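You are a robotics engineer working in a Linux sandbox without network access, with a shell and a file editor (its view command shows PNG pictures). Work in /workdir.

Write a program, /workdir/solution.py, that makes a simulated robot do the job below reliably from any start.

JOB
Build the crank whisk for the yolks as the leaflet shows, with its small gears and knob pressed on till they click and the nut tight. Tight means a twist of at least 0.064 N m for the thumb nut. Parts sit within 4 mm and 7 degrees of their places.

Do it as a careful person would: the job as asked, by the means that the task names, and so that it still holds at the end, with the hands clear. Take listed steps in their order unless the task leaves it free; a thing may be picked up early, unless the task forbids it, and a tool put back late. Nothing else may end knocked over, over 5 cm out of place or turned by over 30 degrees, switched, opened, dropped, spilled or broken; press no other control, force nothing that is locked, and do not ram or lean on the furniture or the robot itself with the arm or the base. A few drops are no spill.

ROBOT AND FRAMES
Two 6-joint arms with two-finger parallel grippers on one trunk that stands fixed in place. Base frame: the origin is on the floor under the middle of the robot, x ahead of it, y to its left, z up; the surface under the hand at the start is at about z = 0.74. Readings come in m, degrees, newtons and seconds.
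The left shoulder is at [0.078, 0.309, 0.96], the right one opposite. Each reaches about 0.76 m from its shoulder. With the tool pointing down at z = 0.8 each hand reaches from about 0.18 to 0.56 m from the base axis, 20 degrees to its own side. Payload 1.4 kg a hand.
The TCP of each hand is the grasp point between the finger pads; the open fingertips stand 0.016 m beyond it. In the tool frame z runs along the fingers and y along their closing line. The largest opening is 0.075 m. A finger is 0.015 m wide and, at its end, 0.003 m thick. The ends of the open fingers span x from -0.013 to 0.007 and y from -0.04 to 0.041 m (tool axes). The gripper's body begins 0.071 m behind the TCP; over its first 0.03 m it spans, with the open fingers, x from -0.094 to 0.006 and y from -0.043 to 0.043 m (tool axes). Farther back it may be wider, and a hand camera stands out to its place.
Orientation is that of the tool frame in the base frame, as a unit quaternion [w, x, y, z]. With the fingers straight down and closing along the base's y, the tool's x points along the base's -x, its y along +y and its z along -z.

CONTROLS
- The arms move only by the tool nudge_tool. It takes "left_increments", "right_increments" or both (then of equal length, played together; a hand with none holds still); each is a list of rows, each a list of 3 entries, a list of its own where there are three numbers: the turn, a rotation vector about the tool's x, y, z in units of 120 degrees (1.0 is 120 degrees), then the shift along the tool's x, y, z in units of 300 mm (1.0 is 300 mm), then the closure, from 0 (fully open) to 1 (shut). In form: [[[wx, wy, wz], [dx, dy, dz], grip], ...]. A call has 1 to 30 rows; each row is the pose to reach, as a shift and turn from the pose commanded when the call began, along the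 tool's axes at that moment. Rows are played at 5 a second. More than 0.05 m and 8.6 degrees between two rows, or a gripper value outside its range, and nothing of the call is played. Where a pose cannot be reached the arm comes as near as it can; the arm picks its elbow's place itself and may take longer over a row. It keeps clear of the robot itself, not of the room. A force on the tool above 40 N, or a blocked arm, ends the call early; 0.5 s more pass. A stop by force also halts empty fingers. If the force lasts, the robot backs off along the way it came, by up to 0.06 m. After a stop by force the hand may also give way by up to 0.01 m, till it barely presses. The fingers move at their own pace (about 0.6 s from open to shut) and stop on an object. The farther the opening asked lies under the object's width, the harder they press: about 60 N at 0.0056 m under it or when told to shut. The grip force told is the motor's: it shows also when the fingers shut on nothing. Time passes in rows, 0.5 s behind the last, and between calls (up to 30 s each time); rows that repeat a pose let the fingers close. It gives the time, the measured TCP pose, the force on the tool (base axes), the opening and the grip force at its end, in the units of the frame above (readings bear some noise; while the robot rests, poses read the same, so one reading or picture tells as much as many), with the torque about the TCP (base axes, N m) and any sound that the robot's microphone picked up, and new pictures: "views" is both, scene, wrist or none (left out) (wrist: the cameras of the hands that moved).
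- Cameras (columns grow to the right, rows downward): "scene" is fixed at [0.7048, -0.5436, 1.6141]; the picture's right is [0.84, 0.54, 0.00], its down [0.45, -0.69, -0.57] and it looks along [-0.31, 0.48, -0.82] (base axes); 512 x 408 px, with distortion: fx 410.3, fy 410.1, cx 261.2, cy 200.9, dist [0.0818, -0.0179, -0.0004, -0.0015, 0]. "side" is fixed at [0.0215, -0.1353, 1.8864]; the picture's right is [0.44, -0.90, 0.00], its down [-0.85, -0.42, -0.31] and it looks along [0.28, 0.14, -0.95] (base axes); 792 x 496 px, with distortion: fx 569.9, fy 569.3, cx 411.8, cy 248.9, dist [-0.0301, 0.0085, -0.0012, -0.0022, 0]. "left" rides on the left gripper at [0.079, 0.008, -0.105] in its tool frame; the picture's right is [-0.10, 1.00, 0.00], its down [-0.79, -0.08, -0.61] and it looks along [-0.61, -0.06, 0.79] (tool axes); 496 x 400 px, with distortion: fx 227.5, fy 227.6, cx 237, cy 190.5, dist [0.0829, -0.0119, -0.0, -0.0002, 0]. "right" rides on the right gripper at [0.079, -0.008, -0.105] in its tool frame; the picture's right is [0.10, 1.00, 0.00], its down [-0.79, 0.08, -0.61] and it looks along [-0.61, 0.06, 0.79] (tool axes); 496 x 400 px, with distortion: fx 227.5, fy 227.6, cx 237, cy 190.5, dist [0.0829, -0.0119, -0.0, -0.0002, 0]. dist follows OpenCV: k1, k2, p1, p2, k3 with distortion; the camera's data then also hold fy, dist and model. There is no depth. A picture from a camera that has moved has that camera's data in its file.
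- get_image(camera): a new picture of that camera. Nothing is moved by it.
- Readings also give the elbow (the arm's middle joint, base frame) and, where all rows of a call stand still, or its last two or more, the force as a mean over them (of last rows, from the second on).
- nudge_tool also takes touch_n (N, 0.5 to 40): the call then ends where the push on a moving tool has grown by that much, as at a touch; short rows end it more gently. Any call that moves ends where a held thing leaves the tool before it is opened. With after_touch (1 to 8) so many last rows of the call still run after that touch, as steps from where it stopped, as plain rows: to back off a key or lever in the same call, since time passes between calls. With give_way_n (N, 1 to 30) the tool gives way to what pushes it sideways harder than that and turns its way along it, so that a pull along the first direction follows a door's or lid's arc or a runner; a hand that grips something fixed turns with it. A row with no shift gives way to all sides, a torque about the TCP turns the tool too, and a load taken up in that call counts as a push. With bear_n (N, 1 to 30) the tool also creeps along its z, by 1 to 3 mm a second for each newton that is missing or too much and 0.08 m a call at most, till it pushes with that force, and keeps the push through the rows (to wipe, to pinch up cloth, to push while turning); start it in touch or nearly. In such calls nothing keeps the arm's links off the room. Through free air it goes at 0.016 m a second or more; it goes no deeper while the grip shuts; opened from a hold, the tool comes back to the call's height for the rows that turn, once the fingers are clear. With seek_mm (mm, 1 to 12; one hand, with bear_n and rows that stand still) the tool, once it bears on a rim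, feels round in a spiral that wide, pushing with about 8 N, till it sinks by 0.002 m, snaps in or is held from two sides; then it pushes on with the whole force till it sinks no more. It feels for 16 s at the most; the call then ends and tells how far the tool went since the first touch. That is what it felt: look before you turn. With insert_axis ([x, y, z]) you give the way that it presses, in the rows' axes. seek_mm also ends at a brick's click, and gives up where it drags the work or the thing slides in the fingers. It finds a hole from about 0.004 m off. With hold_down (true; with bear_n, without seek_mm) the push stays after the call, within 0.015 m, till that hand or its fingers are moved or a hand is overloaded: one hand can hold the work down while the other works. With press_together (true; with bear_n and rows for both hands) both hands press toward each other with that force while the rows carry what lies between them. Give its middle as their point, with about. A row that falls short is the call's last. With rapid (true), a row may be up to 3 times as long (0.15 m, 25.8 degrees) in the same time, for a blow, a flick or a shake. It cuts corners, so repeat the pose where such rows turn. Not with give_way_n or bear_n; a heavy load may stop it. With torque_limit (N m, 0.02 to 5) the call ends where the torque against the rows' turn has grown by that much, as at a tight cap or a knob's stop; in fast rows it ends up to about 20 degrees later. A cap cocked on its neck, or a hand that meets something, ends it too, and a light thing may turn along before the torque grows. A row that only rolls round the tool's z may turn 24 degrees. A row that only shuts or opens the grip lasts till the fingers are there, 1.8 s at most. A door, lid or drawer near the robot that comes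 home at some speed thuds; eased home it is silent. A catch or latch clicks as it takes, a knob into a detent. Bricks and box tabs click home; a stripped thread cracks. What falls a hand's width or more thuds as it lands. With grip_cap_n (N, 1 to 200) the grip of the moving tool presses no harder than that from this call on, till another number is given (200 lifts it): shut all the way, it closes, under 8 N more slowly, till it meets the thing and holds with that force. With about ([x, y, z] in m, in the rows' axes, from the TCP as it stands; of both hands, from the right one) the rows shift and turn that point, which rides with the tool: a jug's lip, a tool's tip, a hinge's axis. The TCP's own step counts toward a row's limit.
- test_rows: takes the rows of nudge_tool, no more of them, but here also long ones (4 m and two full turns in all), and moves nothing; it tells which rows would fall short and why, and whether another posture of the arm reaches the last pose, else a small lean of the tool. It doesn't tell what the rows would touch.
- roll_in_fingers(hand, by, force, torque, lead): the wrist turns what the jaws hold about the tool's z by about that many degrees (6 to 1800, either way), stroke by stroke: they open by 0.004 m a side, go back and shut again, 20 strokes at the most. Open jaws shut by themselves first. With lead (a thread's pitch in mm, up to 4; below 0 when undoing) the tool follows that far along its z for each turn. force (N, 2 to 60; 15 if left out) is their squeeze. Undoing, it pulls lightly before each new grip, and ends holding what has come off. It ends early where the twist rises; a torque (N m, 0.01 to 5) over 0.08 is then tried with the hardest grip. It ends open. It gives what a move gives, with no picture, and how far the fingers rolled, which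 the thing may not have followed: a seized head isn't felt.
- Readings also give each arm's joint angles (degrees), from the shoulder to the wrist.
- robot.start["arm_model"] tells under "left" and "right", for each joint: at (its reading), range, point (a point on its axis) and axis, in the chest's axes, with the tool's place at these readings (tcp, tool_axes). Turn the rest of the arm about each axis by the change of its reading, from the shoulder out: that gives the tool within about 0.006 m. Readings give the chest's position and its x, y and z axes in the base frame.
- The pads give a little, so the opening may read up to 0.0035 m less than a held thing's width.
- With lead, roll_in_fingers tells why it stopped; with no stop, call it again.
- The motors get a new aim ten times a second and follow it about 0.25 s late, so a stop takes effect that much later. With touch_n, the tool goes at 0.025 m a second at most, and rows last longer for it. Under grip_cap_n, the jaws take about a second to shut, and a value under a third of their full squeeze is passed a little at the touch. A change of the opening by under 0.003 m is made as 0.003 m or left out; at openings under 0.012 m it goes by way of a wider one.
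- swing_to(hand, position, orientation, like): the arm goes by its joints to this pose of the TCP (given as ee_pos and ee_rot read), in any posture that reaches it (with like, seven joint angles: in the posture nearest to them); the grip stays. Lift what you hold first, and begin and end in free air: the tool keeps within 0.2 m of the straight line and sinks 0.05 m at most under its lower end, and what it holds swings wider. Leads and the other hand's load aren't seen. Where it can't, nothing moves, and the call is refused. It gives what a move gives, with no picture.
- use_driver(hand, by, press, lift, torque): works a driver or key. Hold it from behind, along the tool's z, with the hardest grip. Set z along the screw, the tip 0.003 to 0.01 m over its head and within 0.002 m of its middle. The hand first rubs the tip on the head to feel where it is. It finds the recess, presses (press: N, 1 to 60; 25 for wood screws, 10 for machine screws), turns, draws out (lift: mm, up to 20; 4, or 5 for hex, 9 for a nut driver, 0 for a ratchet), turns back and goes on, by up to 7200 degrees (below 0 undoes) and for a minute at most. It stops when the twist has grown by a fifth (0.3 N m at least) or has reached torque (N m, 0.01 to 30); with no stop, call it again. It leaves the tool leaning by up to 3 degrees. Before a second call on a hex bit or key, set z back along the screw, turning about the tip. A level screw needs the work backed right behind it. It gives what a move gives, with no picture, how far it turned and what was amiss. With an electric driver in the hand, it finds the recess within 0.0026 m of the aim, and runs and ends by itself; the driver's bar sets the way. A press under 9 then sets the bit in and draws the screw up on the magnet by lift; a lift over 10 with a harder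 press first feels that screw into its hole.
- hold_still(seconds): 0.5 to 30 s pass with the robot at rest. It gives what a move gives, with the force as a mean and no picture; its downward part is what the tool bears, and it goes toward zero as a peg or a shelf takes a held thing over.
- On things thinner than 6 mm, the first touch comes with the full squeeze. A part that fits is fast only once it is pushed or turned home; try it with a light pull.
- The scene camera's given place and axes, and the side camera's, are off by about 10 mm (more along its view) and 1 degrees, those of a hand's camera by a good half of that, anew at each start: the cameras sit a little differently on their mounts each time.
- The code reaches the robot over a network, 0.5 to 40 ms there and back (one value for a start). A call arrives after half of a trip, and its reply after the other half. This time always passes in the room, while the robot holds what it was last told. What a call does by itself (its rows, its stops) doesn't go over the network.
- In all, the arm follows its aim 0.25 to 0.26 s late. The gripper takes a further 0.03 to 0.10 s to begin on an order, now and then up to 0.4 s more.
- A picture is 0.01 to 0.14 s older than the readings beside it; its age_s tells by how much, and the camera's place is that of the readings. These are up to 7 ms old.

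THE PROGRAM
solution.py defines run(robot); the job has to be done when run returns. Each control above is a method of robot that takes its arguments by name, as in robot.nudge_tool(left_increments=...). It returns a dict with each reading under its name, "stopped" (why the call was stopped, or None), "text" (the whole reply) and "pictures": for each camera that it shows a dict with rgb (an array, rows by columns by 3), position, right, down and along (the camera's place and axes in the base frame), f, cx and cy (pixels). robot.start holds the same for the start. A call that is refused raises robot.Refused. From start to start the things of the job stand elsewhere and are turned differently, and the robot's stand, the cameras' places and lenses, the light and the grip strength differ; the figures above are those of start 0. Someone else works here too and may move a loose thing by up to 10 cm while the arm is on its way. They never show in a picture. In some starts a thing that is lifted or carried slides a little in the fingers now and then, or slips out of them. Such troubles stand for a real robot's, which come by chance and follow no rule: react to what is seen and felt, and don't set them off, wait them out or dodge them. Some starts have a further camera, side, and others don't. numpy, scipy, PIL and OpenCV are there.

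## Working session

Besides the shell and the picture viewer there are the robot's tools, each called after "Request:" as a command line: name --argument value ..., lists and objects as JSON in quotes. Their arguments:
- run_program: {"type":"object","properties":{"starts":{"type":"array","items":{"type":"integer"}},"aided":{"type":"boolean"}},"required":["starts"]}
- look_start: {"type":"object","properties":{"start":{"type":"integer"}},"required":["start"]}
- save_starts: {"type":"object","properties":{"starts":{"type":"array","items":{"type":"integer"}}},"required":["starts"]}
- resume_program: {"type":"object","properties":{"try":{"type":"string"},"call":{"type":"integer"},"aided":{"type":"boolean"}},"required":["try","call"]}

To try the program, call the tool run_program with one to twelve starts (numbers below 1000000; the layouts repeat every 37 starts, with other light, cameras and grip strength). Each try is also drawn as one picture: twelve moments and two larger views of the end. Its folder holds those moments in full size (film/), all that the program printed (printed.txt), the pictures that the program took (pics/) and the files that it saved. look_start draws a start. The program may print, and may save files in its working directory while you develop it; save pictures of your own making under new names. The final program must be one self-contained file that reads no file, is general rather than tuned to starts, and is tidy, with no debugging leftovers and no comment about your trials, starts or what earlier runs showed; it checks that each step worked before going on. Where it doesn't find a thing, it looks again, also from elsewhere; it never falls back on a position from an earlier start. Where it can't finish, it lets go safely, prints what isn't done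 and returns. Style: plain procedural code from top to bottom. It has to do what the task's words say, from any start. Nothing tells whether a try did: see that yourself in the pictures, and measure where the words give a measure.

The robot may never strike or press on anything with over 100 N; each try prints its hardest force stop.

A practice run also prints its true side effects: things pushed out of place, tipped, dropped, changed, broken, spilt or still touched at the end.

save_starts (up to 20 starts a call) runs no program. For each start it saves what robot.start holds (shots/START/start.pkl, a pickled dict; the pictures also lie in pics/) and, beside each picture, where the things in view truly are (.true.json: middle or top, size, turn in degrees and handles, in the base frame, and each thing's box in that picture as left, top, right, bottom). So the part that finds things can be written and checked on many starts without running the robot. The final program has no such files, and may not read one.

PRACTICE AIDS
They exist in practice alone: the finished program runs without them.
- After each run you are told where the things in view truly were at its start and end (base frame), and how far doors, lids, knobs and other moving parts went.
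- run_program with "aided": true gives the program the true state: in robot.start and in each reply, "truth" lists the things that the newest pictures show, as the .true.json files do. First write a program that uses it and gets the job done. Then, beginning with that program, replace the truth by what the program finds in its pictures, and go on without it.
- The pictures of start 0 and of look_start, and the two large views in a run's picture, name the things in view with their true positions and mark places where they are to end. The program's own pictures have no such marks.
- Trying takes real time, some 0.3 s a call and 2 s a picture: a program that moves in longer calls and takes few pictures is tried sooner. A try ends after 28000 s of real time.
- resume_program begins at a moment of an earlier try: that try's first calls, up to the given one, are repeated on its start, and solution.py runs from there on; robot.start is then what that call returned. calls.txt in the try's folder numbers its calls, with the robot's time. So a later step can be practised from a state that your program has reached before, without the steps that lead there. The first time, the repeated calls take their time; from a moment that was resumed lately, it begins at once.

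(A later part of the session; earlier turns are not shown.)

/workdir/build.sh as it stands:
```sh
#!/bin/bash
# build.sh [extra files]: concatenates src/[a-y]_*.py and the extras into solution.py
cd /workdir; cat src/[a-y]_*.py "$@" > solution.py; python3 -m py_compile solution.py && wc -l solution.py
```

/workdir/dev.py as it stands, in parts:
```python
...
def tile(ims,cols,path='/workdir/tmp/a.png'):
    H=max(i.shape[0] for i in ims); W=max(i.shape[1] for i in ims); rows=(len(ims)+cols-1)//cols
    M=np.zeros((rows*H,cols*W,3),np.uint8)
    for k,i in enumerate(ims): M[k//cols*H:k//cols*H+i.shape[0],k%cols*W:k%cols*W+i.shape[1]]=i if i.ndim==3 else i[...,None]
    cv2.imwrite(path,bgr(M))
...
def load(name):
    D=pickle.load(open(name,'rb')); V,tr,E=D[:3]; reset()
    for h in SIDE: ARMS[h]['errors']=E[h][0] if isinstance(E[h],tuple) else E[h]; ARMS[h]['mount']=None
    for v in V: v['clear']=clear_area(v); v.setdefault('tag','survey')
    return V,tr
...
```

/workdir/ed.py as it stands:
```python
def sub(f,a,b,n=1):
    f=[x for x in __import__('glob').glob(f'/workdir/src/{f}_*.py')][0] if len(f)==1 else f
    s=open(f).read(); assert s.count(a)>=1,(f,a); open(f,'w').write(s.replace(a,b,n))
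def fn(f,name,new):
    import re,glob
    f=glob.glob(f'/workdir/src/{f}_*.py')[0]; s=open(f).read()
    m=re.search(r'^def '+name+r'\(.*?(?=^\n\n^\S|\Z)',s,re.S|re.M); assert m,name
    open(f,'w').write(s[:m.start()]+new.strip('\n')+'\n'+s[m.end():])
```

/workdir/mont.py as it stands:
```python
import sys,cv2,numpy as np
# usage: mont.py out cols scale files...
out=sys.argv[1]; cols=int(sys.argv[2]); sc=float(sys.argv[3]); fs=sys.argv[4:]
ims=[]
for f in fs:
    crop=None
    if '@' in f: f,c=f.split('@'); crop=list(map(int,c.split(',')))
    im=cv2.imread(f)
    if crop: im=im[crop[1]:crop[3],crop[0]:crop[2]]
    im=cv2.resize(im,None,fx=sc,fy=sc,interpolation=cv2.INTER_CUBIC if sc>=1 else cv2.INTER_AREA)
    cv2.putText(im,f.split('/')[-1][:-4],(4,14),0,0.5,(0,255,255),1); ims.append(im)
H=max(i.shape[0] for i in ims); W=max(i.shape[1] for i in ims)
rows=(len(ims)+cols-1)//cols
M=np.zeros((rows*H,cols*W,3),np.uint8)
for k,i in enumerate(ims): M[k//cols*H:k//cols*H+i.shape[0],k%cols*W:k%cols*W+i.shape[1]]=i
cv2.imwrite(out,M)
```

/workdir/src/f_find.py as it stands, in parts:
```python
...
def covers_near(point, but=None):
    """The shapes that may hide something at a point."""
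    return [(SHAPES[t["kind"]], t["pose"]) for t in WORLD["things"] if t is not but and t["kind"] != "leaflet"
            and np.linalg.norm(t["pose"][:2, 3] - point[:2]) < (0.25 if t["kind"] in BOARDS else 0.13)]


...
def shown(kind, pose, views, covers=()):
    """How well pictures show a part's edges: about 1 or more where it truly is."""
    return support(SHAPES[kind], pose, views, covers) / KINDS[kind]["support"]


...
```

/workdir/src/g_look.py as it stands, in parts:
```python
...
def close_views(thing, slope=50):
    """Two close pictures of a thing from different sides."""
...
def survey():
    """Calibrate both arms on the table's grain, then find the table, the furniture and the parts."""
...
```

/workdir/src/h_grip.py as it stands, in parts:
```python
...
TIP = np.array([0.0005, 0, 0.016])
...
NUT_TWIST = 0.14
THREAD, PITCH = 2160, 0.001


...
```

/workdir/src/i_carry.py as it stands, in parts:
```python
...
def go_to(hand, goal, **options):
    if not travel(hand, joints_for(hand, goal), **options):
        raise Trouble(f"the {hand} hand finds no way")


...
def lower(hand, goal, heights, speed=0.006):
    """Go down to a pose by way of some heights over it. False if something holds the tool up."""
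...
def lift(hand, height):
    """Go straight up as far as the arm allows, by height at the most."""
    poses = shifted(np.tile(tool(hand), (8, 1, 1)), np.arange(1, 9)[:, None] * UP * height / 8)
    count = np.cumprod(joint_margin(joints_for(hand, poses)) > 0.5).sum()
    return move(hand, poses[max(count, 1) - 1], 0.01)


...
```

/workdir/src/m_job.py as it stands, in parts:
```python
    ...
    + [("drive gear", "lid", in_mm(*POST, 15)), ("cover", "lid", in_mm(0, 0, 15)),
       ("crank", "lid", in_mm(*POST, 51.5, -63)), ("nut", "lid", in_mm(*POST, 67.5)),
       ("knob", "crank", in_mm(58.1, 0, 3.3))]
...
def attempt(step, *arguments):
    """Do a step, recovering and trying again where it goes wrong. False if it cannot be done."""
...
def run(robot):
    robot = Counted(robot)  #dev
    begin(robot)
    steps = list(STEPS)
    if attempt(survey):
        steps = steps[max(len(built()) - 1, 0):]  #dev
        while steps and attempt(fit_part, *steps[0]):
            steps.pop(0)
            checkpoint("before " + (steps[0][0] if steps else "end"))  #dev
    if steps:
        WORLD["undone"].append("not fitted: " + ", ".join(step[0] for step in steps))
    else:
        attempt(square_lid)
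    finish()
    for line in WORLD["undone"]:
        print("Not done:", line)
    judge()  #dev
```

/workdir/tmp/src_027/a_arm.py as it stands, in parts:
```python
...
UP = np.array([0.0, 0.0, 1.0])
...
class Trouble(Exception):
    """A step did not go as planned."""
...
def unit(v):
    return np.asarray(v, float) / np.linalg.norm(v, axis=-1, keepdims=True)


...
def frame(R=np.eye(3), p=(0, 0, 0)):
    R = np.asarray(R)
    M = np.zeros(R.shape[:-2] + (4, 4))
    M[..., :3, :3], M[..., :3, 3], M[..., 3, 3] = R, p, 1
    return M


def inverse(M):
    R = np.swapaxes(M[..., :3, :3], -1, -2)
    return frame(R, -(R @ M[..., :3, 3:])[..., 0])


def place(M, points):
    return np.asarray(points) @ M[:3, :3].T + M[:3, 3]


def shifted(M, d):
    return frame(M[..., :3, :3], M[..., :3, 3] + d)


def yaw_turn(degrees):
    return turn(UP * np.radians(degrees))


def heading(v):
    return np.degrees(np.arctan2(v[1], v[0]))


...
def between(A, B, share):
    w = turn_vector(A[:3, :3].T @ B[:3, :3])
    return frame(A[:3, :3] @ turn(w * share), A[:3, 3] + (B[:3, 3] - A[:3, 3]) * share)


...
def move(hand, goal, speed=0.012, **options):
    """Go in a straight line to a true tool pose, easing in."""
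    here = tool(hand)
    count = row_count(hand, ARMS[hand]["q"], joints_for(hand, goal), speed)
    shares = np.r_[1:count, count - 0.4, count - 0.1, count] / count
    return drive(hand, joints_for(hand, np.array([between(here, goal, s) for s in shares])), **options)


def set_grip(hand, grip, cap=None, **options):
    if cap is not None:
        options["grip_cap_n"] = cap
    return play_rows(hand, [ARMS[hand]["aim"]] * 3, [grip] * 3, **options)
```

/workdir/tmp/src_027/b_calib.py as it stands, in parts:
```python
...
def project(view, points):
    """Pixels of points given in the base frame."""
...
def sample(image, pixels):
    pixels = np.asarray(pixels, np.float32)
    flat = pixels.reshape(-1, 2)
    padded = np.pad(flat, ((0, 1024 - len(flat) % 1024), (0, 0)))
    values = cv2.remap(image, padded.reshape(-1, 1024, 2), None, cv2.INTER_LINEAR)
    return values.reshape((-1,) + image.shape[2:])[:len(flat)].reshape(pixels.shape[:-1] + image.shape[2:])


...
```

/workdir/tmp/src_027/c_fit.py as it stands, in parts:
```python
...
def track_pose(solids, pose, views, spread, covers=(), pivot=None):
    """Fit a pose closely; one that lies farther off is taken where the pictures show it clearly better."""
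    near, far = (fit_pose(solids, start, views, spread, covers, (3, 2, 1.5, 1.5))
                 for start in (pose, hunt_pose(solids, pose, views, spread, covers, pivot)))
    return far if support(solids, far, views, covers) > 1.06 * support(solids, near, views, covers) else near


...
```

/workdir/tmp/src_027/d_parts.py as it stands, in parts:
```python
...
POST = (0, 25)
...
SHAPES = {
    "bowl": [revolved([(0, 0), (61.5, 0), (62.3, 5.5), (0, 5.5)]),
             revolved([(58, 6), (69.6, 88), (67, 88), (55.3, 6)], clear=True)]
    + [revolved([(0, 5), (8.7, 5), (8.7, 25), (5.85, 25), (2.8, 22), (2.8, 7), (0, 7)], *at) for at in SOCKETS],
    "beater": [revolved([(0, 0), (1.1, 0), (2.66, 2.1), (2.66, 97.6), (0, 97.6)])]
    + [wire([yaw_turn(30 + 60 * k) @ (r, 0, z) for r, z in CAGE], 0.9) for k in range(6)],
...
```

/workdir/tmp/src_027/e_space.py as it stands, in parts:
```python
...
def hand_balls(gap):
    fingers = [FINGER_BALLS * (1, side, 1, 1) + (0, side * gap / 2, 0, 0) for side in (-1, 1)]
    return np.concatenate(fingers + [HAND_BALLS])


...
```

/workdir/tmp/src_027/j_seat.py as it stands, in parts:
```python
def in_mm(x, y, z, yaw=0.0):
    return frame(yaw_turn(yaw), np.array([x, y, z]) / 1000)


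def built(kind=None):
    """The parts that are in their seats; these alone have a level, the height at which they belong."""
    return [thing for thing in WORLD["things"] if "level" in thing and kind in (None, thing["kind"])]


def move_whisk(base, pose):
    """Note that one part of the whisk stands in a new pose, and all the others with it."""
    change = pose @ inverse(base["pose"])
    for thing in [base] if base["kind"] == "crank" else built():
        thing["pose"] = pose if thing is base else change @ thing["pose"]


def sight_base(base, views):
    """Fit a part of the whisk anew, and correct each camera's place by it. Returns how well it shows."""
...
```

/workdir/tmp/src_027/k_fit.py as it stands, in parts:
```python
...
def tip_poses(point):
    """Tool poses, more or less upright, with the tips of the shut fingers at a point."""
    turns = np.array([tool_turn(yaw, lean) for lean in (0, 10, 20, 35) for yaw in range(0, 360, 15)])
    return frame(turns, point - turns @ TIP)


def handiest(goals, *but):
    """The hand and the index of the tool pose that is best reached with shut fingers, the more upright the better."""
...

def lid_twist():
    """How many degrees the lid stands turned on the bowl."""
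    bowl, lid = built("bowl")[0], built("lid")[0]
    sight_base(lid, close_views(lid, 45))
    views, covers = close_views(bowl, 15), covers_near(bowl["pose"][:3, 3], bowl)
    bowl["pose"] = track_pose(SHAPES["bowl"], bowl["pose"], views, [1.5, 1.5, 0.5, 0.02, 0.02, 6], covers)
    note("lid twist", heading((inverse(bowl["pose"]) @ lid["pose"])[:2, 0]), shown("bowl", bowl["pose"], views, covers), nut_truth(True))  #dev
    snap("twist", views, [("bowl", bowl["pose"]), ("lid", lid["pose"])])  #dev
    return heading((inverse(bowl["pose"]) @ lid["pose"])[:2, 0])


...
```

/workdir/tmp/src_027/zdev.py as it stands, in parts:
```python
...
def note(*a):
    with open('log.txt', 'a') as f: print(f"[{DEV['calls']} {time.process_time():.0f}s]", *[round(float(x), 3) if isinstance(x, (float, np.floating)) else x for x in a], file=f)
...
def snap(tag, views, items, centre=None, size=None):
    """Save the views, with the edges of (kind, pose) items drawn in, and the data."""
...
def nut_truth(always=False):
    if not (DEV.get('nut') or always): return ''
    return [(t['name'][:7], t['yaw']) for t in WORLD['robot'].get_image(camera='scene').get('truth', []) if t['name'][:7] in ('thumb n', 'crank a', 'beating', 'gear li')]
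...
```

View /workdir/tmp/a.png

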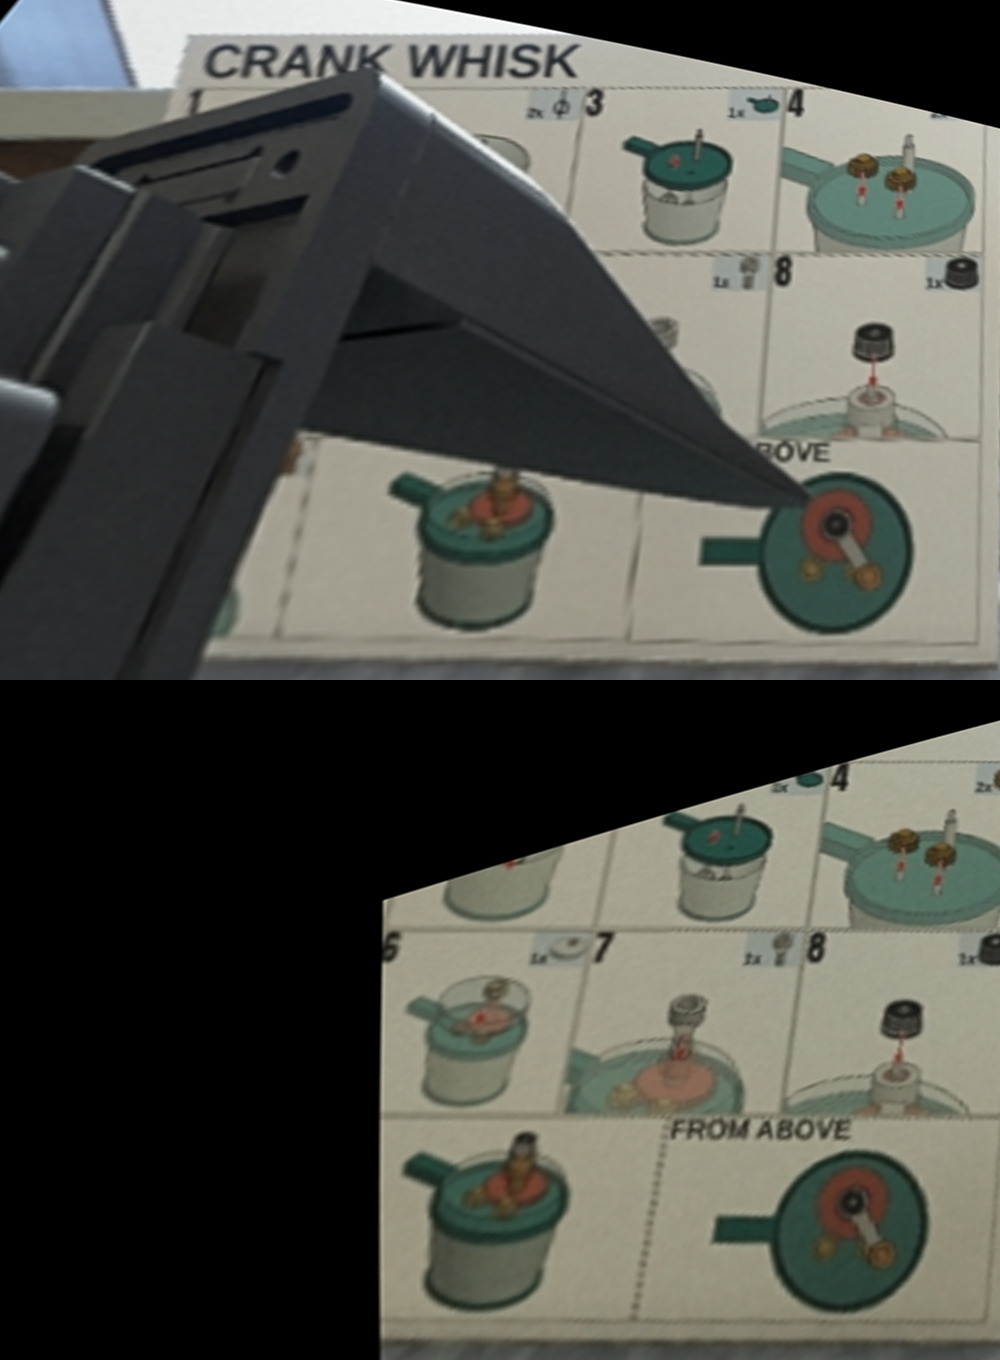

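```bash
cd /workdir && cat > t.py <<'EOF'
from dev import *
ims=[]; cand=[]
for run in sorted(glob.glob('/workdir/runs/02[67]_start*')):
    if not os.path.exists(run+'/survey.pkl'): continue
    V,tr=load(run+'/survey.pkl')
    cks=sorted(glob.glob(run+'/ck_*.pkl'))
    if not cks: continue
    W,A,T=pickle.load(open(cks[0],'rb'))
    L=[t for t in W['things'] if t['kind']=='leaflet']
    if not L: continue
    M=L[0]['pose']
    x,y=np.meshgrid(np.linspace(.07,.2,520),np.linspace(.115,-0.005,480)); P=place(M,np.stack([x,y,0*x],-1))
    for v in V:
        uv=project(v,P[::20,::20]); c=sample(v['clear'],uv); d=P[::20,::20]-v['camera'][:3,3]
        m=(c.min()>.9)*(np.abs(unit(d)@M[:3,2])/(d**2).sum(-1)*((d@v['camera'][:3,2])>0)).mean()
        if m>0: cand.append((m,len(cand),cv2.remap(v['rgb'],project(v,P).astype(np.float32),None,cv2.INTER_CUBIC)))
cand.sort(reverse=True)
for m,_,im in cand[:9]:
    f=im.astype(np.float32)+8
    g=((f[...,0]/f[...,1]<0.75)).astype(np.uint8)
    cs,_=cv2.findContours(g,cv2.RETR_EXTERNAL,cv2.CHAIN_APPROX_NONE); c=max(cs,key=cv2.contourArea)
    F=cv2.fillPoly(np.zeros_like(g),[c],1); O=cv2.morphologyEx(F,cv2.MORPH_OPEN,cv2.getStructuringElement(cv2.MORPH_ELLIPSE,(121,121)))
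    pts=np.argwhere(O)[:,::-1].astype(float); c0=pts.mean(0); C=np.cov(pts.T); w,U=np.linalg.eigh(C); A=U@np.diag(60/np.sqrt(w))@U.T
    h=(np.argwhere(F>O)[:,::-1]-c0)@A; h=h[np.linalg.norm(h,axis=1)>130].mean(0); a=np.arctan2(h[1],h[0])-np.pi
    R=np.array([[np.cos(a),np.sin(a)],[-np.sin(a),np.cos(a)]]); A=R@A
    o=cv2.warpAffine(im,np.c_[A,np.array([200,150])-A@c0],(340,300),flags=cv2.INTER_CUBIC)
    f=o.astype(np.float32)+8; y,x=np.mgrid[:300,:340]
    nut=(np.hypot(x-200,y-105)<35)*np.clip(np.percentile(f[...,0][np.hypot(x-200,y-105)<35],35)-f[...,0],0,None)
    knob=(np.hypot(x-250,y-190)<32)*((f[...,0]/f[...,2]>1.7)&(f[...,0]>f[...,1]))
    n,k=[np.array([(w*x).sum(),(w*y).sum()])/w.sum() for w in (nut,knob)]
    print(round(m,1),n,k,round(-heading(k-n),1))
    cv2.line(o,tuple(n.round().astype(int)),tuple(k.round().astype(int)),(255,0,255)); ims.append(o)
tile(ims,3)
EOF
python3 t.py
```

```text
7.7 [201.15 103.87] [254.82 185.58] -56.7
6.6 [199.33 105.57] [254.14 183.98] -55.0
6.6 [nan nan] [nan nan] nan/workdir/t.py:23: RuntimeWarning: Mean of empty slice.
  pts=np.argwhere(O)[:,::-1].astype(float); c0=pts.mean(0); C=np.cov(pts.T); w,U=np.linalg.eigh(C); A=U@np.diag(60/np.sqrt(w))@U.T
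numpy/_core/_methods.py:136: RuntimeWarning: invalid value encountered in divide
  ret = um.true_divide(
numpy/lib/_function_base_impl.py:571: RuntimeWarning: Mean of empty slice.
  avg = a.mean(axis, **keepdims_kw)
/workdir/t.py:23: RuntimeWarning: Degrees of freedom <= 0 for slice
  pts=np.argwhere(O)[:,::-1].astype(float); c0=pts.mean(0); C=np.cov(pts.T); w,U=np.linalg.eigh(C); A=U@np.diag(60/np.sqrt(w))@U.T
numpy/lib/_function_base_impl.py:2914: RuntimeWarning: divide by zero encountered in divide
  c *= np.true_divide(1, fact)
numpy/lib/_function_base_impl.py:2914: RuntimeWarning: invalid value encountered in multiply
  c *= np.true_divide(1, fact)
/workdir/t.py:24: RuntimeWarning: Mean of empty slice.
  h=(np.argwhere(F>O)[:,::-1]-c0)@A; h=h[np.linalg.norm(h,axis=1)>130].mean(0); a=np.arctan2(h[1],h[0])-np.pi
/workdir/t.py:30: RuntimeWarning: invalid value encountered in divide
  n,k=[np.array([(w*x).sum(),(w*y).sum()])/w.sum() for w in (nut,knob)]
/workdir/t.py:32: RuntimeWarning: invalid value encountered in cast
  cv2.line(o,tuple(n.round().astype(int)),tuple(k.round().astype(int)),(255,0,255)); ims.append(o)
Traceback (most recent call last):
  File "/workdir/t.py", line 32, in <module>
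    cv2.line(o,tuple(n.round().astype(int)),tuple(k.round().astype(int)),(255,0,255)); ims.append(o)
    ~~~~~~~~^^^^^^^^^^^^^^^^^^^^^^^^^^^^^^^^^^^^^^^^^^^^^^^^^^^^^^^^^^^^^^^^^^^^^^^^^
cv2.error: OpenCV(4.12.0) :-1: error: (-5:Bad argument) in function 'line'
> Overload resolution failed:
>  - Can't parse 'pt1'. Sequence item with index 0 has a wrong type
>  - Can't parse 'pt1'. Sequence item with index 0 has a wrong type
```

View /workdir/tmp/a.png

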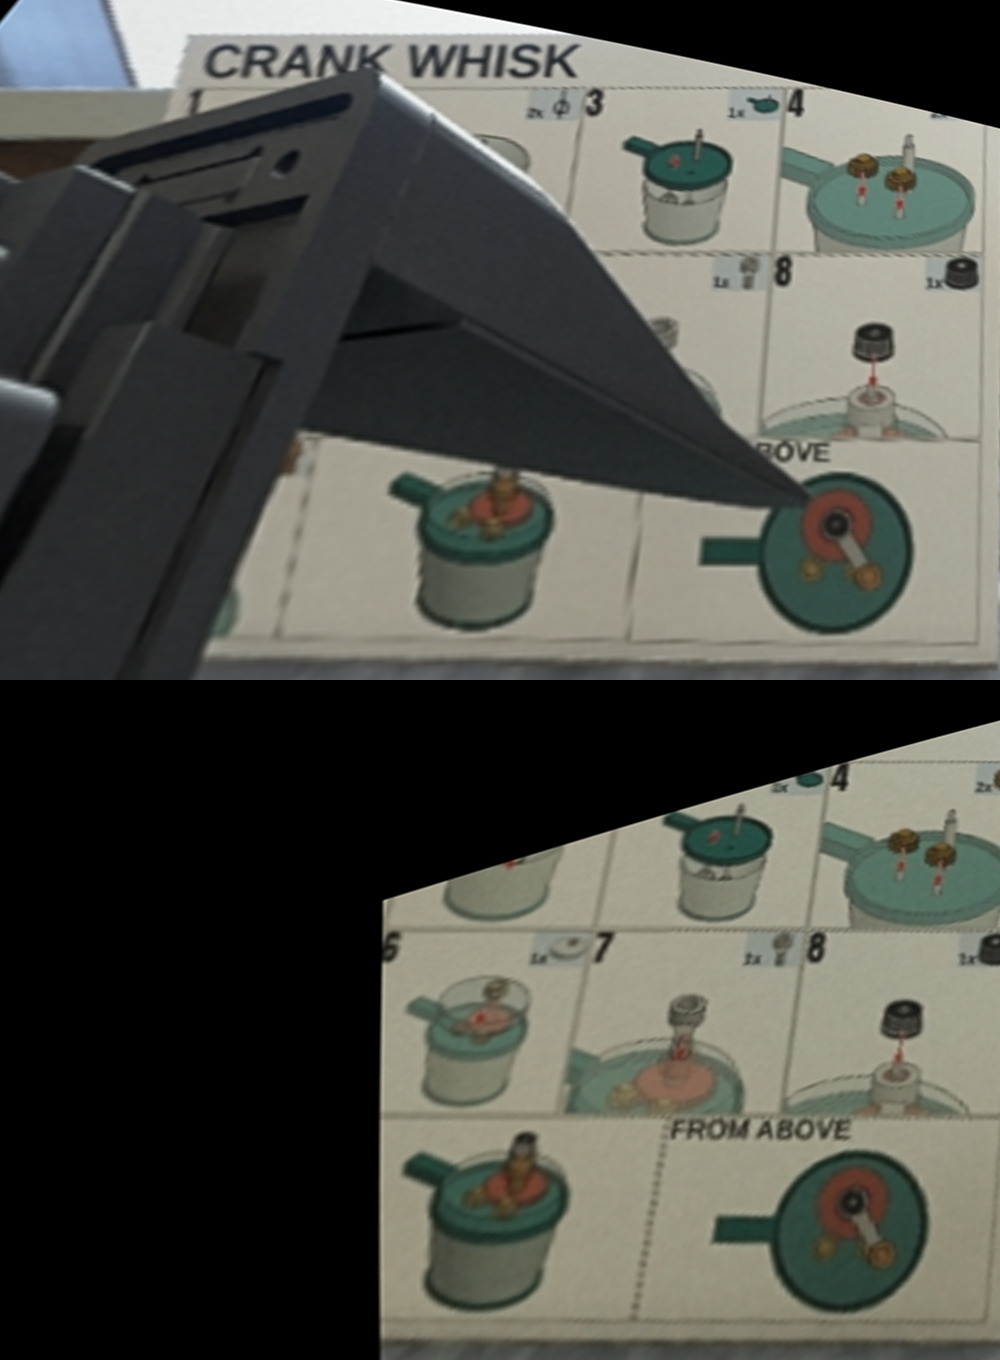

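```bash
cd /workdir && python3 - <<'EOF'
s=open('t.py').read()
s=s.replace("for m,_,im in cand[:9]:","for m,_,im in cand[:30]:\n    if len(ims)==9: break")
s=s.replace("    pts=np.argwhere","    if O.sum()<1000: continue\n    pts=np.argwhere")
s=s.replace("    print(round(m,1)","    if np.isnan(n+k).any(): continue\n    print(round(m,1)")
open('t.py','w').write(s)
EOF
python3 t.py 2>&1 | tail -12
```

```text
7.7 [201.15 103.87] [254.82 185.58] -56.7
6.6 [199.33 105.57] [254.14 183.98] -55.0
6.1 [200.99 105.76] [254.15 185.8 ] -56.4
6.0 [200.8  105.59] [253.95 185.47] -56.4
5.3 [199.87 105.39] [254.11 185.35] -55.8
5.2 [200.46 106.73] [254.53 185.44] -55.5
5.1 [199.26 104.7 ] [251.77 185.92] -57.1
5.0 [201.06 105.81] [256.04 185.74] -55.5
4.8 [200.27 106.13] [255.22 185.73] -55.4
```

View /workdir/tmp/a.png

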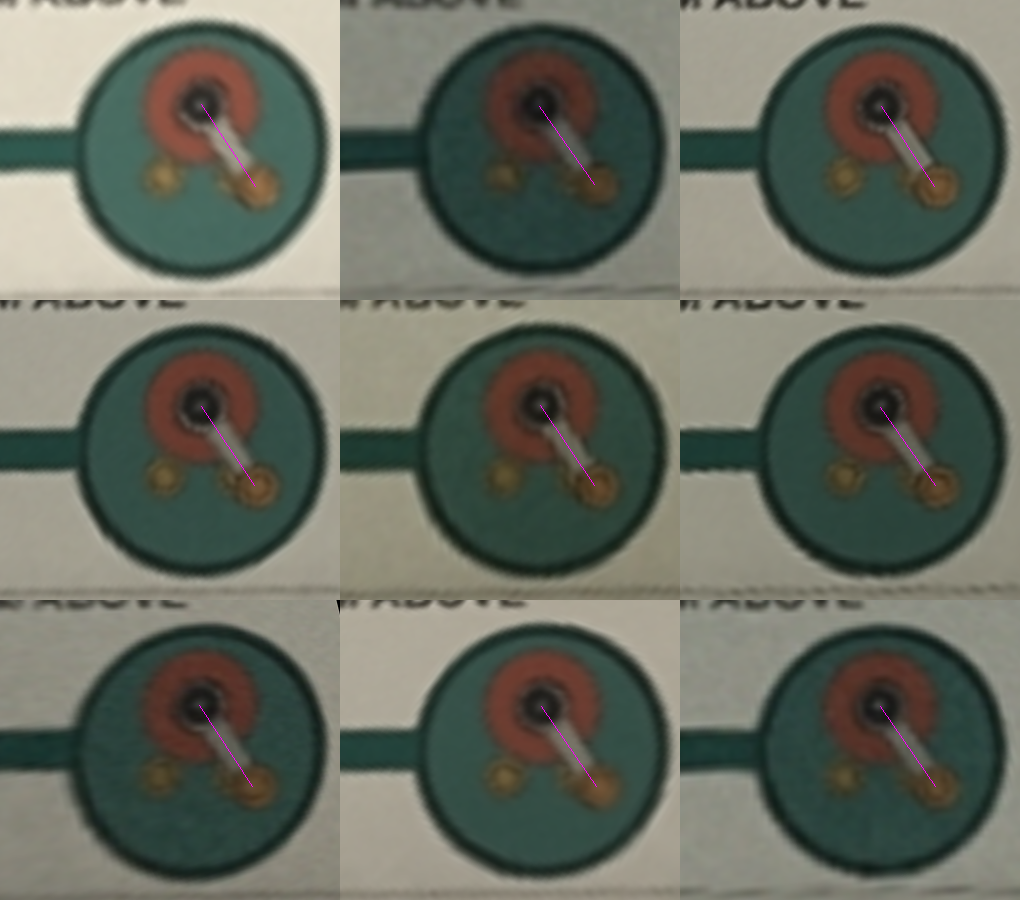

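```bash
cd /workdir
cat > t.py <<'EOF'
from ed import *
import re
sub('m','in_mm(*POST, 51.5, -63)','in_mm(*POST, 51.5, CRANK_TURN + 1.5)')
sub('h','THREAD, PITCH = 2160, 0.001','THREAD, PITCH = 2160, 0.001\nCRANK_TURN = -55')
sub('j','for thing in [base] if base["kind"] == "crank" else built():','for thing in [base] + built("knob") if base["kind"] == "crank" else built():')
fn('k','lid_twist','''
def twist_of(kind):
    """How many degrees the crank stands turned on the lid, or the lid on the bowl, from the way it belongs."""
    bowl, lid, crank = (built(name)[0] for name in ("bowl", "lid", "crank"))
    views = close_views(lid, 45)
    sight_base(lid, views)
    if kind == "crank":
        for _ in range(2):
            sight_base(crank, views)
        note("crank twist", heading((inverse(lid["pose"]) @ crank["pose"])[:2, 0]) - CRANK_TURN, nut_truth(True))  #dev
        snap("crank twist", views, [("crank", crank["pose"]), ("lid", lid["pose"])])  #dev
        return heading((inverse(lid["pose"]) @ crank["pose"])[:2, 0]) - CRANK_TURN
    views, covers = close_views(bowl, 15), covers_near(bowl["pose"][:3, 3], bowl)
    bowl["pose"] = track_pose(SHAPES["bowl"], bowl["pose"], views, [1.5, 1.5, 0.5, 0.02, 0.02, 6], covers)
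    note("lid twist", heading((inverse(bowl["pose"]) @ lid["pose"])[:2, 0]), shown("bowl", bowl["pose"], views, covers), nut_truth(True))  #dev
    snap("twist", views, [("bowl", bowl["pose"]), ("lid", lid["pose"])])  #dev
    return heading((inverse(bowl["pose"]) @ lid["pose"])[:2, 0])
''')
fn('k','square_lid','''
def square(kind, levers, half_width):
    """Push the crank or the lid back where it has crept round, with shut fingers. levers are places along its x,
    just under the top of a handle of some half width."""
    bowl, thing = built("bowl")[0], built(kind)[0]
    for pushes in range(4):
        twist = twist_of(kind)
        if abs(twist) < 3 + pushes:
            return
        squared = thing["pose"] @ frame(yaw_turn(-twist))
        way = -np.sign(twist * levers[0][0]) * squared[:3, 1]
        ends = np.concatenate([tip_poses(place(squared, lever)) for lever in levers])
        balls = hand_balls(0.0)
        for M in ends:
            centres = place(M, balls[:, :3]) - place(M, TIP)
            M[:3, 3] -= way * (half_width + (centres @ way + balls[:, 3])[centres[:, 2] < 0.0105].max())
        begins = shifted(ends, -way * (0.008 + abs(1.05 * levers[0][0] * np.radians(twist))))
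        hand, best = handiest(begins)
        set_grip(hand, 1.0)
        go_to(hand, shifted(begins[best], UP * 0.03))
        if lower(hand, begins[best], (0.015, 0)):
            move(hand, ends[best], 0.001, free=False)
            move(hand, between(ends[best], begins[best], 0.5), 0.002, free=False)
            unmoved = bowl["pose"]
            move_whisk(thing, squared)
            bowl["pose"] = unmoved
        lift(hand, 0.04)
    raise Trouble(f"the {kind} stands turned")
''')
sub('m','        attempt(square_lid)','''        attempt(square, "crank", [(0.0581, 0, 0.026)], 0.0124)
        attempt(square, "lid", [(-0.118, 0, 0.014), (-0.1, 0, 0.014)], 0.0107)''')
EOF
python3 t.py && ./build.sh src/zdev.py; for s in 12 2 11; do grep "before end" runs/027_start$s/log.txt; done; echo "027_start12 931" > ck.txt; cat src/c_fit.py | sed -n 95,256p
```

```text
2685 solution.py
[931 348s] CHECKPOINT before end
[1171 503s] CHECKPOINT before end
[875 327s] CHECKPOINT before end

def part_edges(solids, pose, view, covers=(), spacing=0.0015):
    """The edge points of a part that nothing of itself or of covers hides, with their directions."""
    eye = view["camera"][:3, 3]
    own_eye = place(inverse(pose), eye)
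    edges = [edge for solid in solids for edge in solid_edges(solid, own_eye, spacing)]
    points, tangents = (np.concatenate(column) for column in zip(*edges))
    sight = points[:, None] + unit(own_eye - points)[:, None] * MARCH[:, None]
    hidden = inside(solids, sight).any(1)
    for other, other_pose in covers:
        hidden[~hidden] = inside(other, place(inverse(other_pose) @ pose, sight[~hidden])).any(1)
    return place(pose, points[~hidden]), tangents[~hidden] @ pose[:3, :3].T


def edge_pixels(view, points, tangents):
    """Pixels of edge points and the edges' normals there."""
    spots = project(view, points)
    along = project(view, points + 1e-4 * tangents) - spots
    return spots, unit(along[..., ::-1] * (-1, 1) + 1e-9)


def edge_field(view, blur=0.0):
    """For each pixel its edge's direction, doubled in angle; the length tends to 1 at a clear edge."""
    fields = view.setdefault("fields", {})
    if blur not in fields:
        if blur:
            fields[blur] = cv2.GaussianBlur(edge_field(view), (0, 0), blur)
        else:
            smooth = cv2.GaussianBlur(view["rgb"].astype(np.float32), (0, 0), 0.6)
            level = cv2.GaussianBlur(smooth.mean(-1), (0, 0), 2)[..., None] + 40
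            gx, gy = (cv2.Sobel(smooth, -1, a, 1 - a, scale=0.125) / level for a in (1, 0))
            field = np.stack([(gx * gx - gy * gy).mean(-1), (2 * gx * gy).mean(-1)], -1)
            size = (gx * gx + gy * gy).mean(-1, keepdims=True)
            fields[blur] = field / (size + 0.025 ** 2) * view["clear"][..., None]
    return fields[blur]


def agreement(view, spots, normals, blur=0.0):
    field = sample(edge_field(view, blur), spots)
    nx, ny = normals[..., 0], normals[..., 1]
    return field[..., 0] * (nx * nx - ny * ny) + field[..., 1] * 2 * nx * ny


def support(solids, pose, views, covers=()):
    """How well the pictures show a part's edges at a pose, from 0 to 1."""
    total, count = 0.0, 20.0
    for view in views:
        spots, normals = edge_pixels(view, *part_edges(solids, pose, view, covers))
        total += agreement(view, spots, normals).sum()
        count += sample(view["clear"], spots).sum()
    return total / count


def edge_misses(view, spots, normals, reach):
    """How far along their normals the edges in a picture lie from spots, and how sure that is."""
    offsets = np.arange(-reach - 2, reach + 2.01, 0.25)
    lines = spots[:, None] + normals[:, None] * offsets[:, None]
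    along = normals[:, None, ::-1] * (-1, 1)
    colours = sum(sample(view["rgb"], lines + k * along).astype(np.float32) for k in (-1, 0, 1)) / 3
    rise = 4 * gaussian_filter1d(colours, 2.4, 1, order=1)[:, 7:-7]
    strength = np.sqrt((rise ** 2).mean(-1)) / (colours.mean((1, 2))[:, None] + 40)
    before, middle, after, offsets = strength[:, :-2], strength[:, 1:-1], strength[:, 2:], offsets[8:-8]
    merit = (middle >= before) * (middle > after) * middle / (middle + 0.05) * np.exp(-(offsets / reach) ** 2)
    pick = np.arange(len(spots)), merit.argmax(1)
    bend = np.minimum(before[pick] - 2 * middle[pick] + after[pick], -1e-6)
    miss = offsets[pick[1]] + np.clip(0.125 * (before[pick] - after[pick]) / bend, -0.125, 0.125)
    sure = (merit[pick] > 0) * middle[pick] ** 2 / (middle[pick] ** 2 + 0.03 ** 2)
    return miss, sure * (sample(view["clear"], spots + normals * miss[:, None]) > 0.99)


def fit_pose(solids, pose, views, spread, covers=(), reaches=(4, 3, 2, 1.5, 1.5), expected=None):
    """Draw a part's edges onto those in the pictures.

    spread tells how far (mm and degrees, along and about the axes of the views' frame) it may be from expected.
    """
    expected = pose if expected is None else expected
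    prior = np.diag((np.array(spread) * np.r_[[1e-3] * 3, [np.pi / 180] * 3]) ** -2.0)
    for reach in reaches:
        normal, slope = prior.copy(), prior @ twist_between(pose, expected)
        for view in views:
            points, tangents = part_edges(solids, pose, view, covers)
            spots, normals = edge_pixels(view, points, tangents)
            if len(spots) < 5:
                continue
            miss, sure = edge_misses(view, spots, normals, reach)
            shift = ((project(view, points[:, None] + 1e-5 * np.eye(3)) - spots[:, None]) * normals[:, None]).sum(-1)
            J = np.c_[shift / 1e-5, np.cross(points - pose[:3, 3], shift / 1e-5), normals]
            weight = 2 * sure / (1 + (2.5 * miss / reach) ** 2)
            H, g = J.T @ (J * weight[:, None]), J.T @ (miss * weight)
            shake = H[:6, 6:] @ np.linalg.inv(H[6:, 6:] + np.eye(2) / 0.4 ** 2)
            normal += H[:6, :6] - shake @ H[6:, :6]
            slope += g[:6] - shake @ g[6:]
        pose = nudged(pose, np.linalg.solve(normal, slope))
    return pose


def twist_scores(solids, pose, views, covers=(), spacing=0.003):
    """A function that tells for many small twists of a pose how well the pictures show the part there."""
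    seen = []
    for view in views:
        points, tangents = part_edges(solids, pose, view, covers, spacing)
        spots, normals = edge_pixels(view, points, tangents)
        shift = (project(view, points[:, None] + 1e-3 * np.eye(3)) - spots[:, None]) / 1e-3
        moves = np.concatenate([shift, np.cross((points - pose[:3, 3])[..., None], shift, axis=1)], 1)
        seen.append((view, spots[:, None], normals[:, None], moves))

    def scores(twists, blur):
        total, count = 0.0, 10.0
        for view, spots, normals, moves in seen:
            spots = spots + twists @ moves
            total = total + agreement(view, spots, normals, blur).sum(0)
            count = count + 0.7 * sample(view["clear"], spots).sum(0) + 0.3 * len(spots)
        return total / count

    return scores


def search_pose(solids, poses, views, shifts, blur, covers=()):
    """Try each pose with each shift; returns the best shift of each pose as (score, pose), best first."""
    ranked = []
    for pose in poses:
        scores = twist_scores(solids, pose, views, covers)(np.c_[shifts, 0 * shifts], blur)
        ranked.append((scores.max(), shifted(pose, shifts[scores.argmax()])))
    return sorted(ranked, key=lambda entry: -entry[0])


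def hunt_pose(solids, pose, views, spread, covers=(), pivot=None):
    """Narrow a cloud of poses down to the one that the pictures show best."""
    random = np.random.default_rng(0)
    lever = np.zeros(3) if pivot is None else pose[:3, 3] - pivot
    scale = np.array(spread) * np.r_[[1e-3] * 3, [np.pi / 180] * 3]
    scores = twist_scores(solids, pose, views, covers, 0.002)
    cloud = random.normal(size=(900, 6))
    for blur, keep, step in ((2.0, 60, 0.4), (1.0, 40, 0.25), (1.0, 30, 0.15), (0.0, 20, 0.1), (0.0, 10, 0.05),
                             (0.0, 1, 0)):
        twists = cloud * scale
        twists[:, :3] += np.cross(twists[:, 3:], lever)
        best = np.argsort(0.002 * (cloud ** 2).sum(1) - scores(twists, blur))[:keep]
        cloud = np.r_[cloud[best], cloud[random.choice(best, 300)] + step * random.normal(size=(300, 6))]
    return nudged(pose, twists[best[0]])


def track_pose(solids, pose, views, spread, covers=(), pivot=None):
    """Fit a pose closely; one that lies farther off is taken where the pictures show it clearly better."""
    near, far = (fit_pose(solids, start, views, spread, covers, (3, 2, 1.5, 1.5))
                 for start in (pose, hunt_pose(solids, pose, views, spread, covers, pivot)))
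    return far if support(solids, far, views, covers) > 1.06 * support(solids, near, views, covers) else near


def apparent_pose(solids, pose, view, across, along, covers):
    """Where one picture shows a thing, which may be some mm off across and along the line of sight."""
    sight = unit(pose[:3, 3] - view["camera"][:3, 3])
    side = unit(np.cross(view["camera"][:3, 1], sight))
    axes = frame(np.array([side, np.cross(sight, side), sight]))
    edge_field(view)
    return inverse(axes) @ track_pose(solids, axes @ pose, [dict(view, camera=axes @ view["camera"])],
                                      [across, across, along, 0.1, 0.1, 0.1], [(s, axes @ M) for s, M in covers])


def shift_grid(reach, step, heights=(0.0,)):
    axis = np.arange(-round(reach / step), round(reach / step) + 1) * step
    return np.array([(x, y, z) for x in axis for y in axis for z in heights if np.hypot(x, y) <= reach + step / 2])
```

Request:
resume_program --try "027_start12" --call 931 --aided true

```text
start 12: the program ran to its end; ended at 2103 s after 68 calls; force stops 0; side effects: none; picture: runs/028_start12/film.png
truly, at the start (base frame, m): beating bowl middle [0.545, 0.137, 0.784], turned -95.0 degrees; wire beater middle [0.421, 0.5, 0.755], turned -75.0 degrees; wire beater middle [0.389, 0.285, 0.755], turned 95.0 degrees; gear lid middle [0.647, 0.348, 0.789], turned 12.0 degrees; drive gear middle [0.491, 0.004, 0.772], turned 88.0 degrees; gear cover middle [0.726, -0.197, 0.767], turned 10.0 degrees; crank arm middle [0.545, -0.207, 0.76], turned -169.0 degrees; small gear middle [0.384, -0.175, 0.748], turned 114.0 degrees; small gear middle [0.373, 0.201, 0.748], turned 21.0 degrees; thumb nut middle [0.512, -0.13, 0.757], turned 89.0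 degrees; crank knob middle [0.617, -0.259, 0.762], turned 9.0 degrees; beater board middle [0.592, 0.379, 0.753], turned -85.0 degrees
truly, at the end (base frame, m): beating bowl middle [0.448, 0.121, 0.784], turned 32.0 degrees; wire beater middle [0.475, 0.119, 0.796], turned 168.0 degrees; wire beater middle [0.439, 0.096, 0.796], turned 11.0 degrees; gear lid middle [0.426, 0.106, 0.857], turned 33.0 degrees; drive gear middle [0.436, 0.142, 0.859], turned 87.0 degrees; gear cover middle [0.45, 0.119, 0.85], turned 33.0 degrees; crank arm middle [0.458, 0.131, 0.878], turned -26.0 degrees; small gear middle [0.475, 0.119, 0.842], turned 13.0 degrees; small gear middle [0.44, 0.095, 0.842], turned 162.0 degrees; thumb nut middle [0.435, 0.142, 0.893], turned 137.0 degrees; crank knob middle [0.489, 0.116, 0.891], turned -51.0 degrees
```

```bash
cd /workdir; W=260 ./L 028_start12; python3 mont.py tmp/a.png 1 1 runs/028_start12/*cranktwist.jpg
```

```text
== 028_start12
[931 1s] restored 027_start12 931
[935 3s] base lid 1.083 [0.25 -0.05 -0.21] [[0.1, 0.4, -0.6], [-0.2, 0.1, -0.4]]
[935 4s] base crank 1.198 [0.23 0.48 0.67] [[0.1, -0.2, 0.3], [0.0, 0.4, -0.1]]
[935 4s] base crank 1.233 [0.04 0.06 -0.06] [[0.0, -0.0, 0.2], [-0.0, 0.1, -0.2]]
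[936 4s] crank twist -16.18 [('beating', 32.0), ('gear li', 33.0), ('crank a', -37.0), ('thumb n', 137.0)]
[949 6s] base lid 1.057 [-0.22 -0.8 0.06] [[0.3, 0.4, -0.3], [-0.3, -0.6, -0.7]]
[949 7s] base crank 1.166 [0.12 1.12 -6.44] [[0.0, -0.4, 0.2], [-0.1, 0.2, 0.3]]
[949 7s] base crank 1.233 [0.08 0.01 0.06] [[0.0, -0.1, -0.0], [0.0, 0.1, -0.0]]
[950 7s] crank twist -6.38 [('beating', 32.0), ('gear li', 33.0), ('crank a', -27.0), ('thumb n', 137.0)]
[963 9s] base lid 1.08 [0.38 0.77 0.04] [[0.1, 0.2, 0.5], [-0.1, 0.3, 0.2]]
[963 10s] base crank 1.009 [-0.08 -1.05 -0.07] [[-0.0, -0.0, -0.1], [0.0, -0.0, 0.2]]
[963 11s] base crank 1.123 [-0.09 -0.08 -6.62] [[0.0, 0.1, 0.1], [-0.1, -0.3, -0.1]]
[964 11s] crank twist -6.684 [('beating', 32.0), ('gear li', 33.0), ('crank a', -26.0), ('thumb n', 137.0)]
[977 13s] base lid 1.09 [0.14 0.14 0.03] [[-0.0, -0.1, 0.4], [0.1, 0.2, 0.0]]
[977 13s] base crank 1.362 [-0.35 -0.09 -5.79] [[0.2, 0.0, -0.1], [-0.1, -0.1, 0.0]]
[977 14s] base crank 1.432 [-0.03 -0.03 0.11] [[0.1, -0.1, -0.2], [-0.1, 0.0, -0.1]]
[978 14s] crank twist -5.684 [('beating', 32.0), ('gear li', 33.0), ('crank a', -26.0), ('thumb n', 137.0)]
[985 16s] base lid 1.11 [0.04 0.14 -0.01] [[0.3, 0.2, 0.0], [-0.1, -0.2, 0.6]]
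[991 18s] lid twist 1.785 0.935 [('beating', 32.0), ('gear li', 33.0), ('crank a', -26.0), ('thumb n', 137.0)]
[999 19s] JUDGE ('beate', 22, -16, 56, 136, 1) ('beate', -21, -16, 56, -21, 1) ('lid', -27, -1, 117, 1, 0) ('gear', 1, 24, 119, 55, 0) ('cover', 1, -3, 110, 1, 0) ('arm', 14, 3, 138, -58, 2) ('gear', 22, -16, 102, -19, 1) ('gear', -21, -18, 102, 130, 1) ('nut'
```

View /workdir/tmp/a.png

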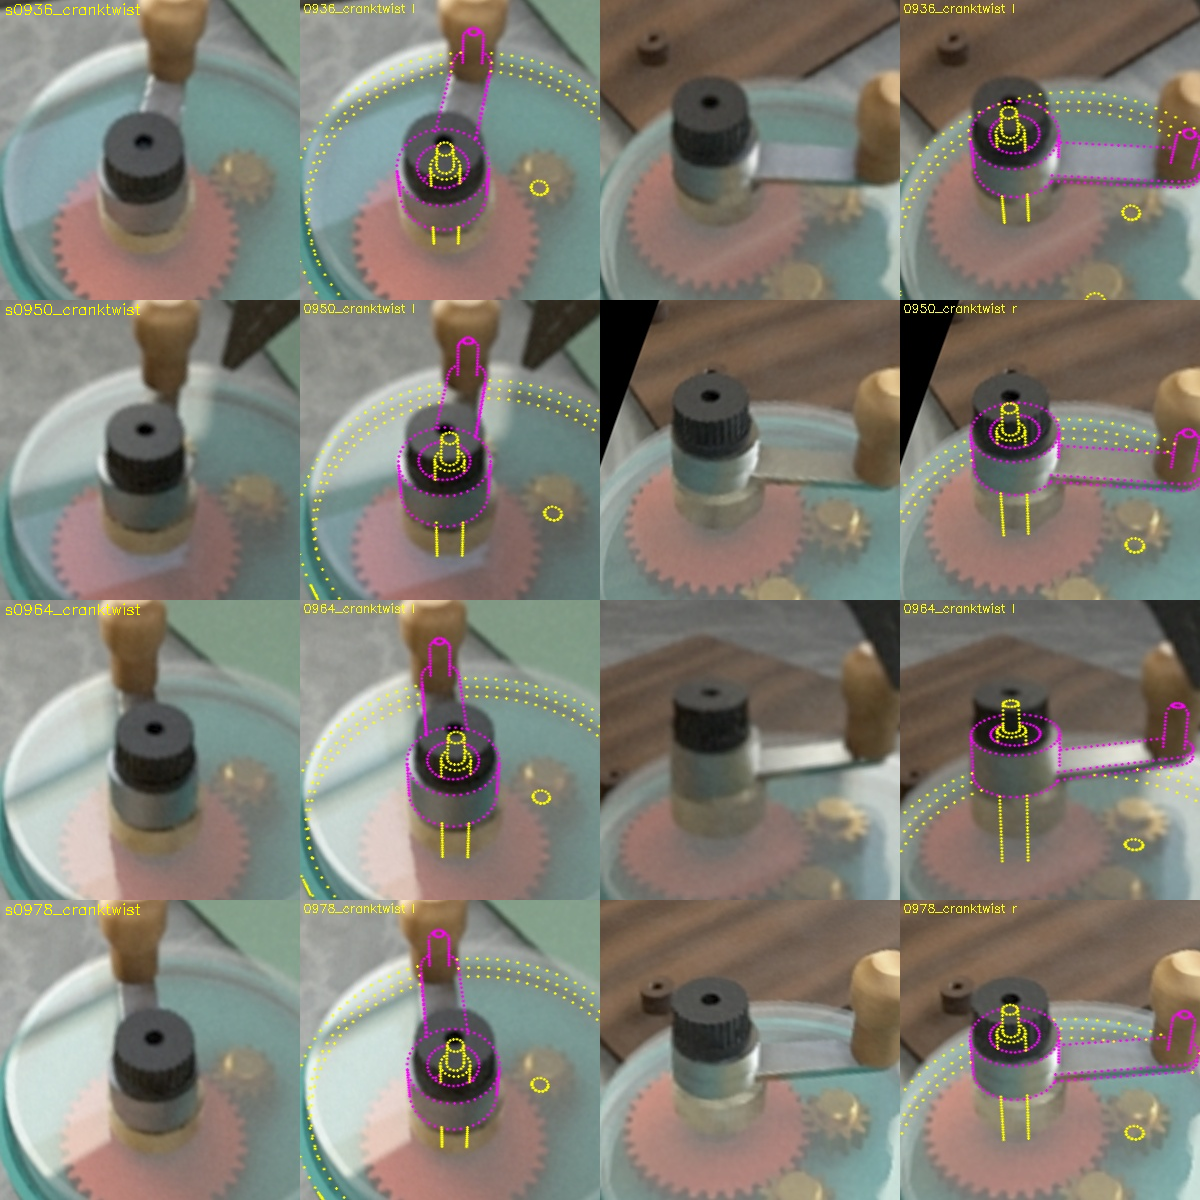

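```bash
cd /workdir && cat > t.py <<'EOF'
from ed import *
fn('k','square','''
def square(kind, levers, half_width):
    """Push the crank or the lid back where it has crept round, with shut fingers. levers are places along its x,
    just under the top of a handle of some half width."""
    bowl, thing = built("bowl")[0], built(kind)[0]
    reach, short = abs(levers[0][0]), 0.0
    for pushes in range(4):
        twist = twist_of(kind)
        if abs(twist) < 3 + pushes:
            return
        if pushes:
            short = short + twist if short * twist >= 0 else 0.0
        squared = thing["pose"] @ frame(yaw_turn(-twist))
        way = -np.sign(twist * levers[0][0]) * squared[:3, 1]
        ends = np.concatenate([tip_poses(place(squared, lever)) for lever in levers])
        balls = hand_balls(0.0)
        for M in ends:
            centres = place(M, balls[:, :3]) - place(M, TIP)
            M[:3, 3] -= way * (half_width + (centres @ way + balls[:, 3])[centres[:, 2] < 0.0105].max())
        begins = shifted(ends, -way * (0.008 + 1.05 * reach * np.radians(abs(twist))))
        hand, best = handiest(begins)
        set_grip(hand, 1.0)
        go_to(hand, shifted(begins[best], UP * 0.03))
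        if lower(hand, begins[best], (0.015, 0)):
            move(hand, shifted(ends[best], way * min(0.001 + reach * np.radians(abs(short)), 0.008)), 0.001, free=False)
            move(hand, between(ends[best], begins[best], 0.5), 0.002, free=False)
            unmoved = bowl["pose"]
            move_whisk(thing, squared)
            bowl["pose"] = unmoved
        lift(hand, 0.04)
    raise Trouble(f"the {kind} stands turned")
''')
EOF
python3 t.py && ./build.sh src/zdev.py; rm -f nut.txt; du -sh runs; df -h /workdir | tail -1
```

```text
2688 solution.py
4.9G	runs
/dev/vda        252G  6.5G   75G   8% /
```

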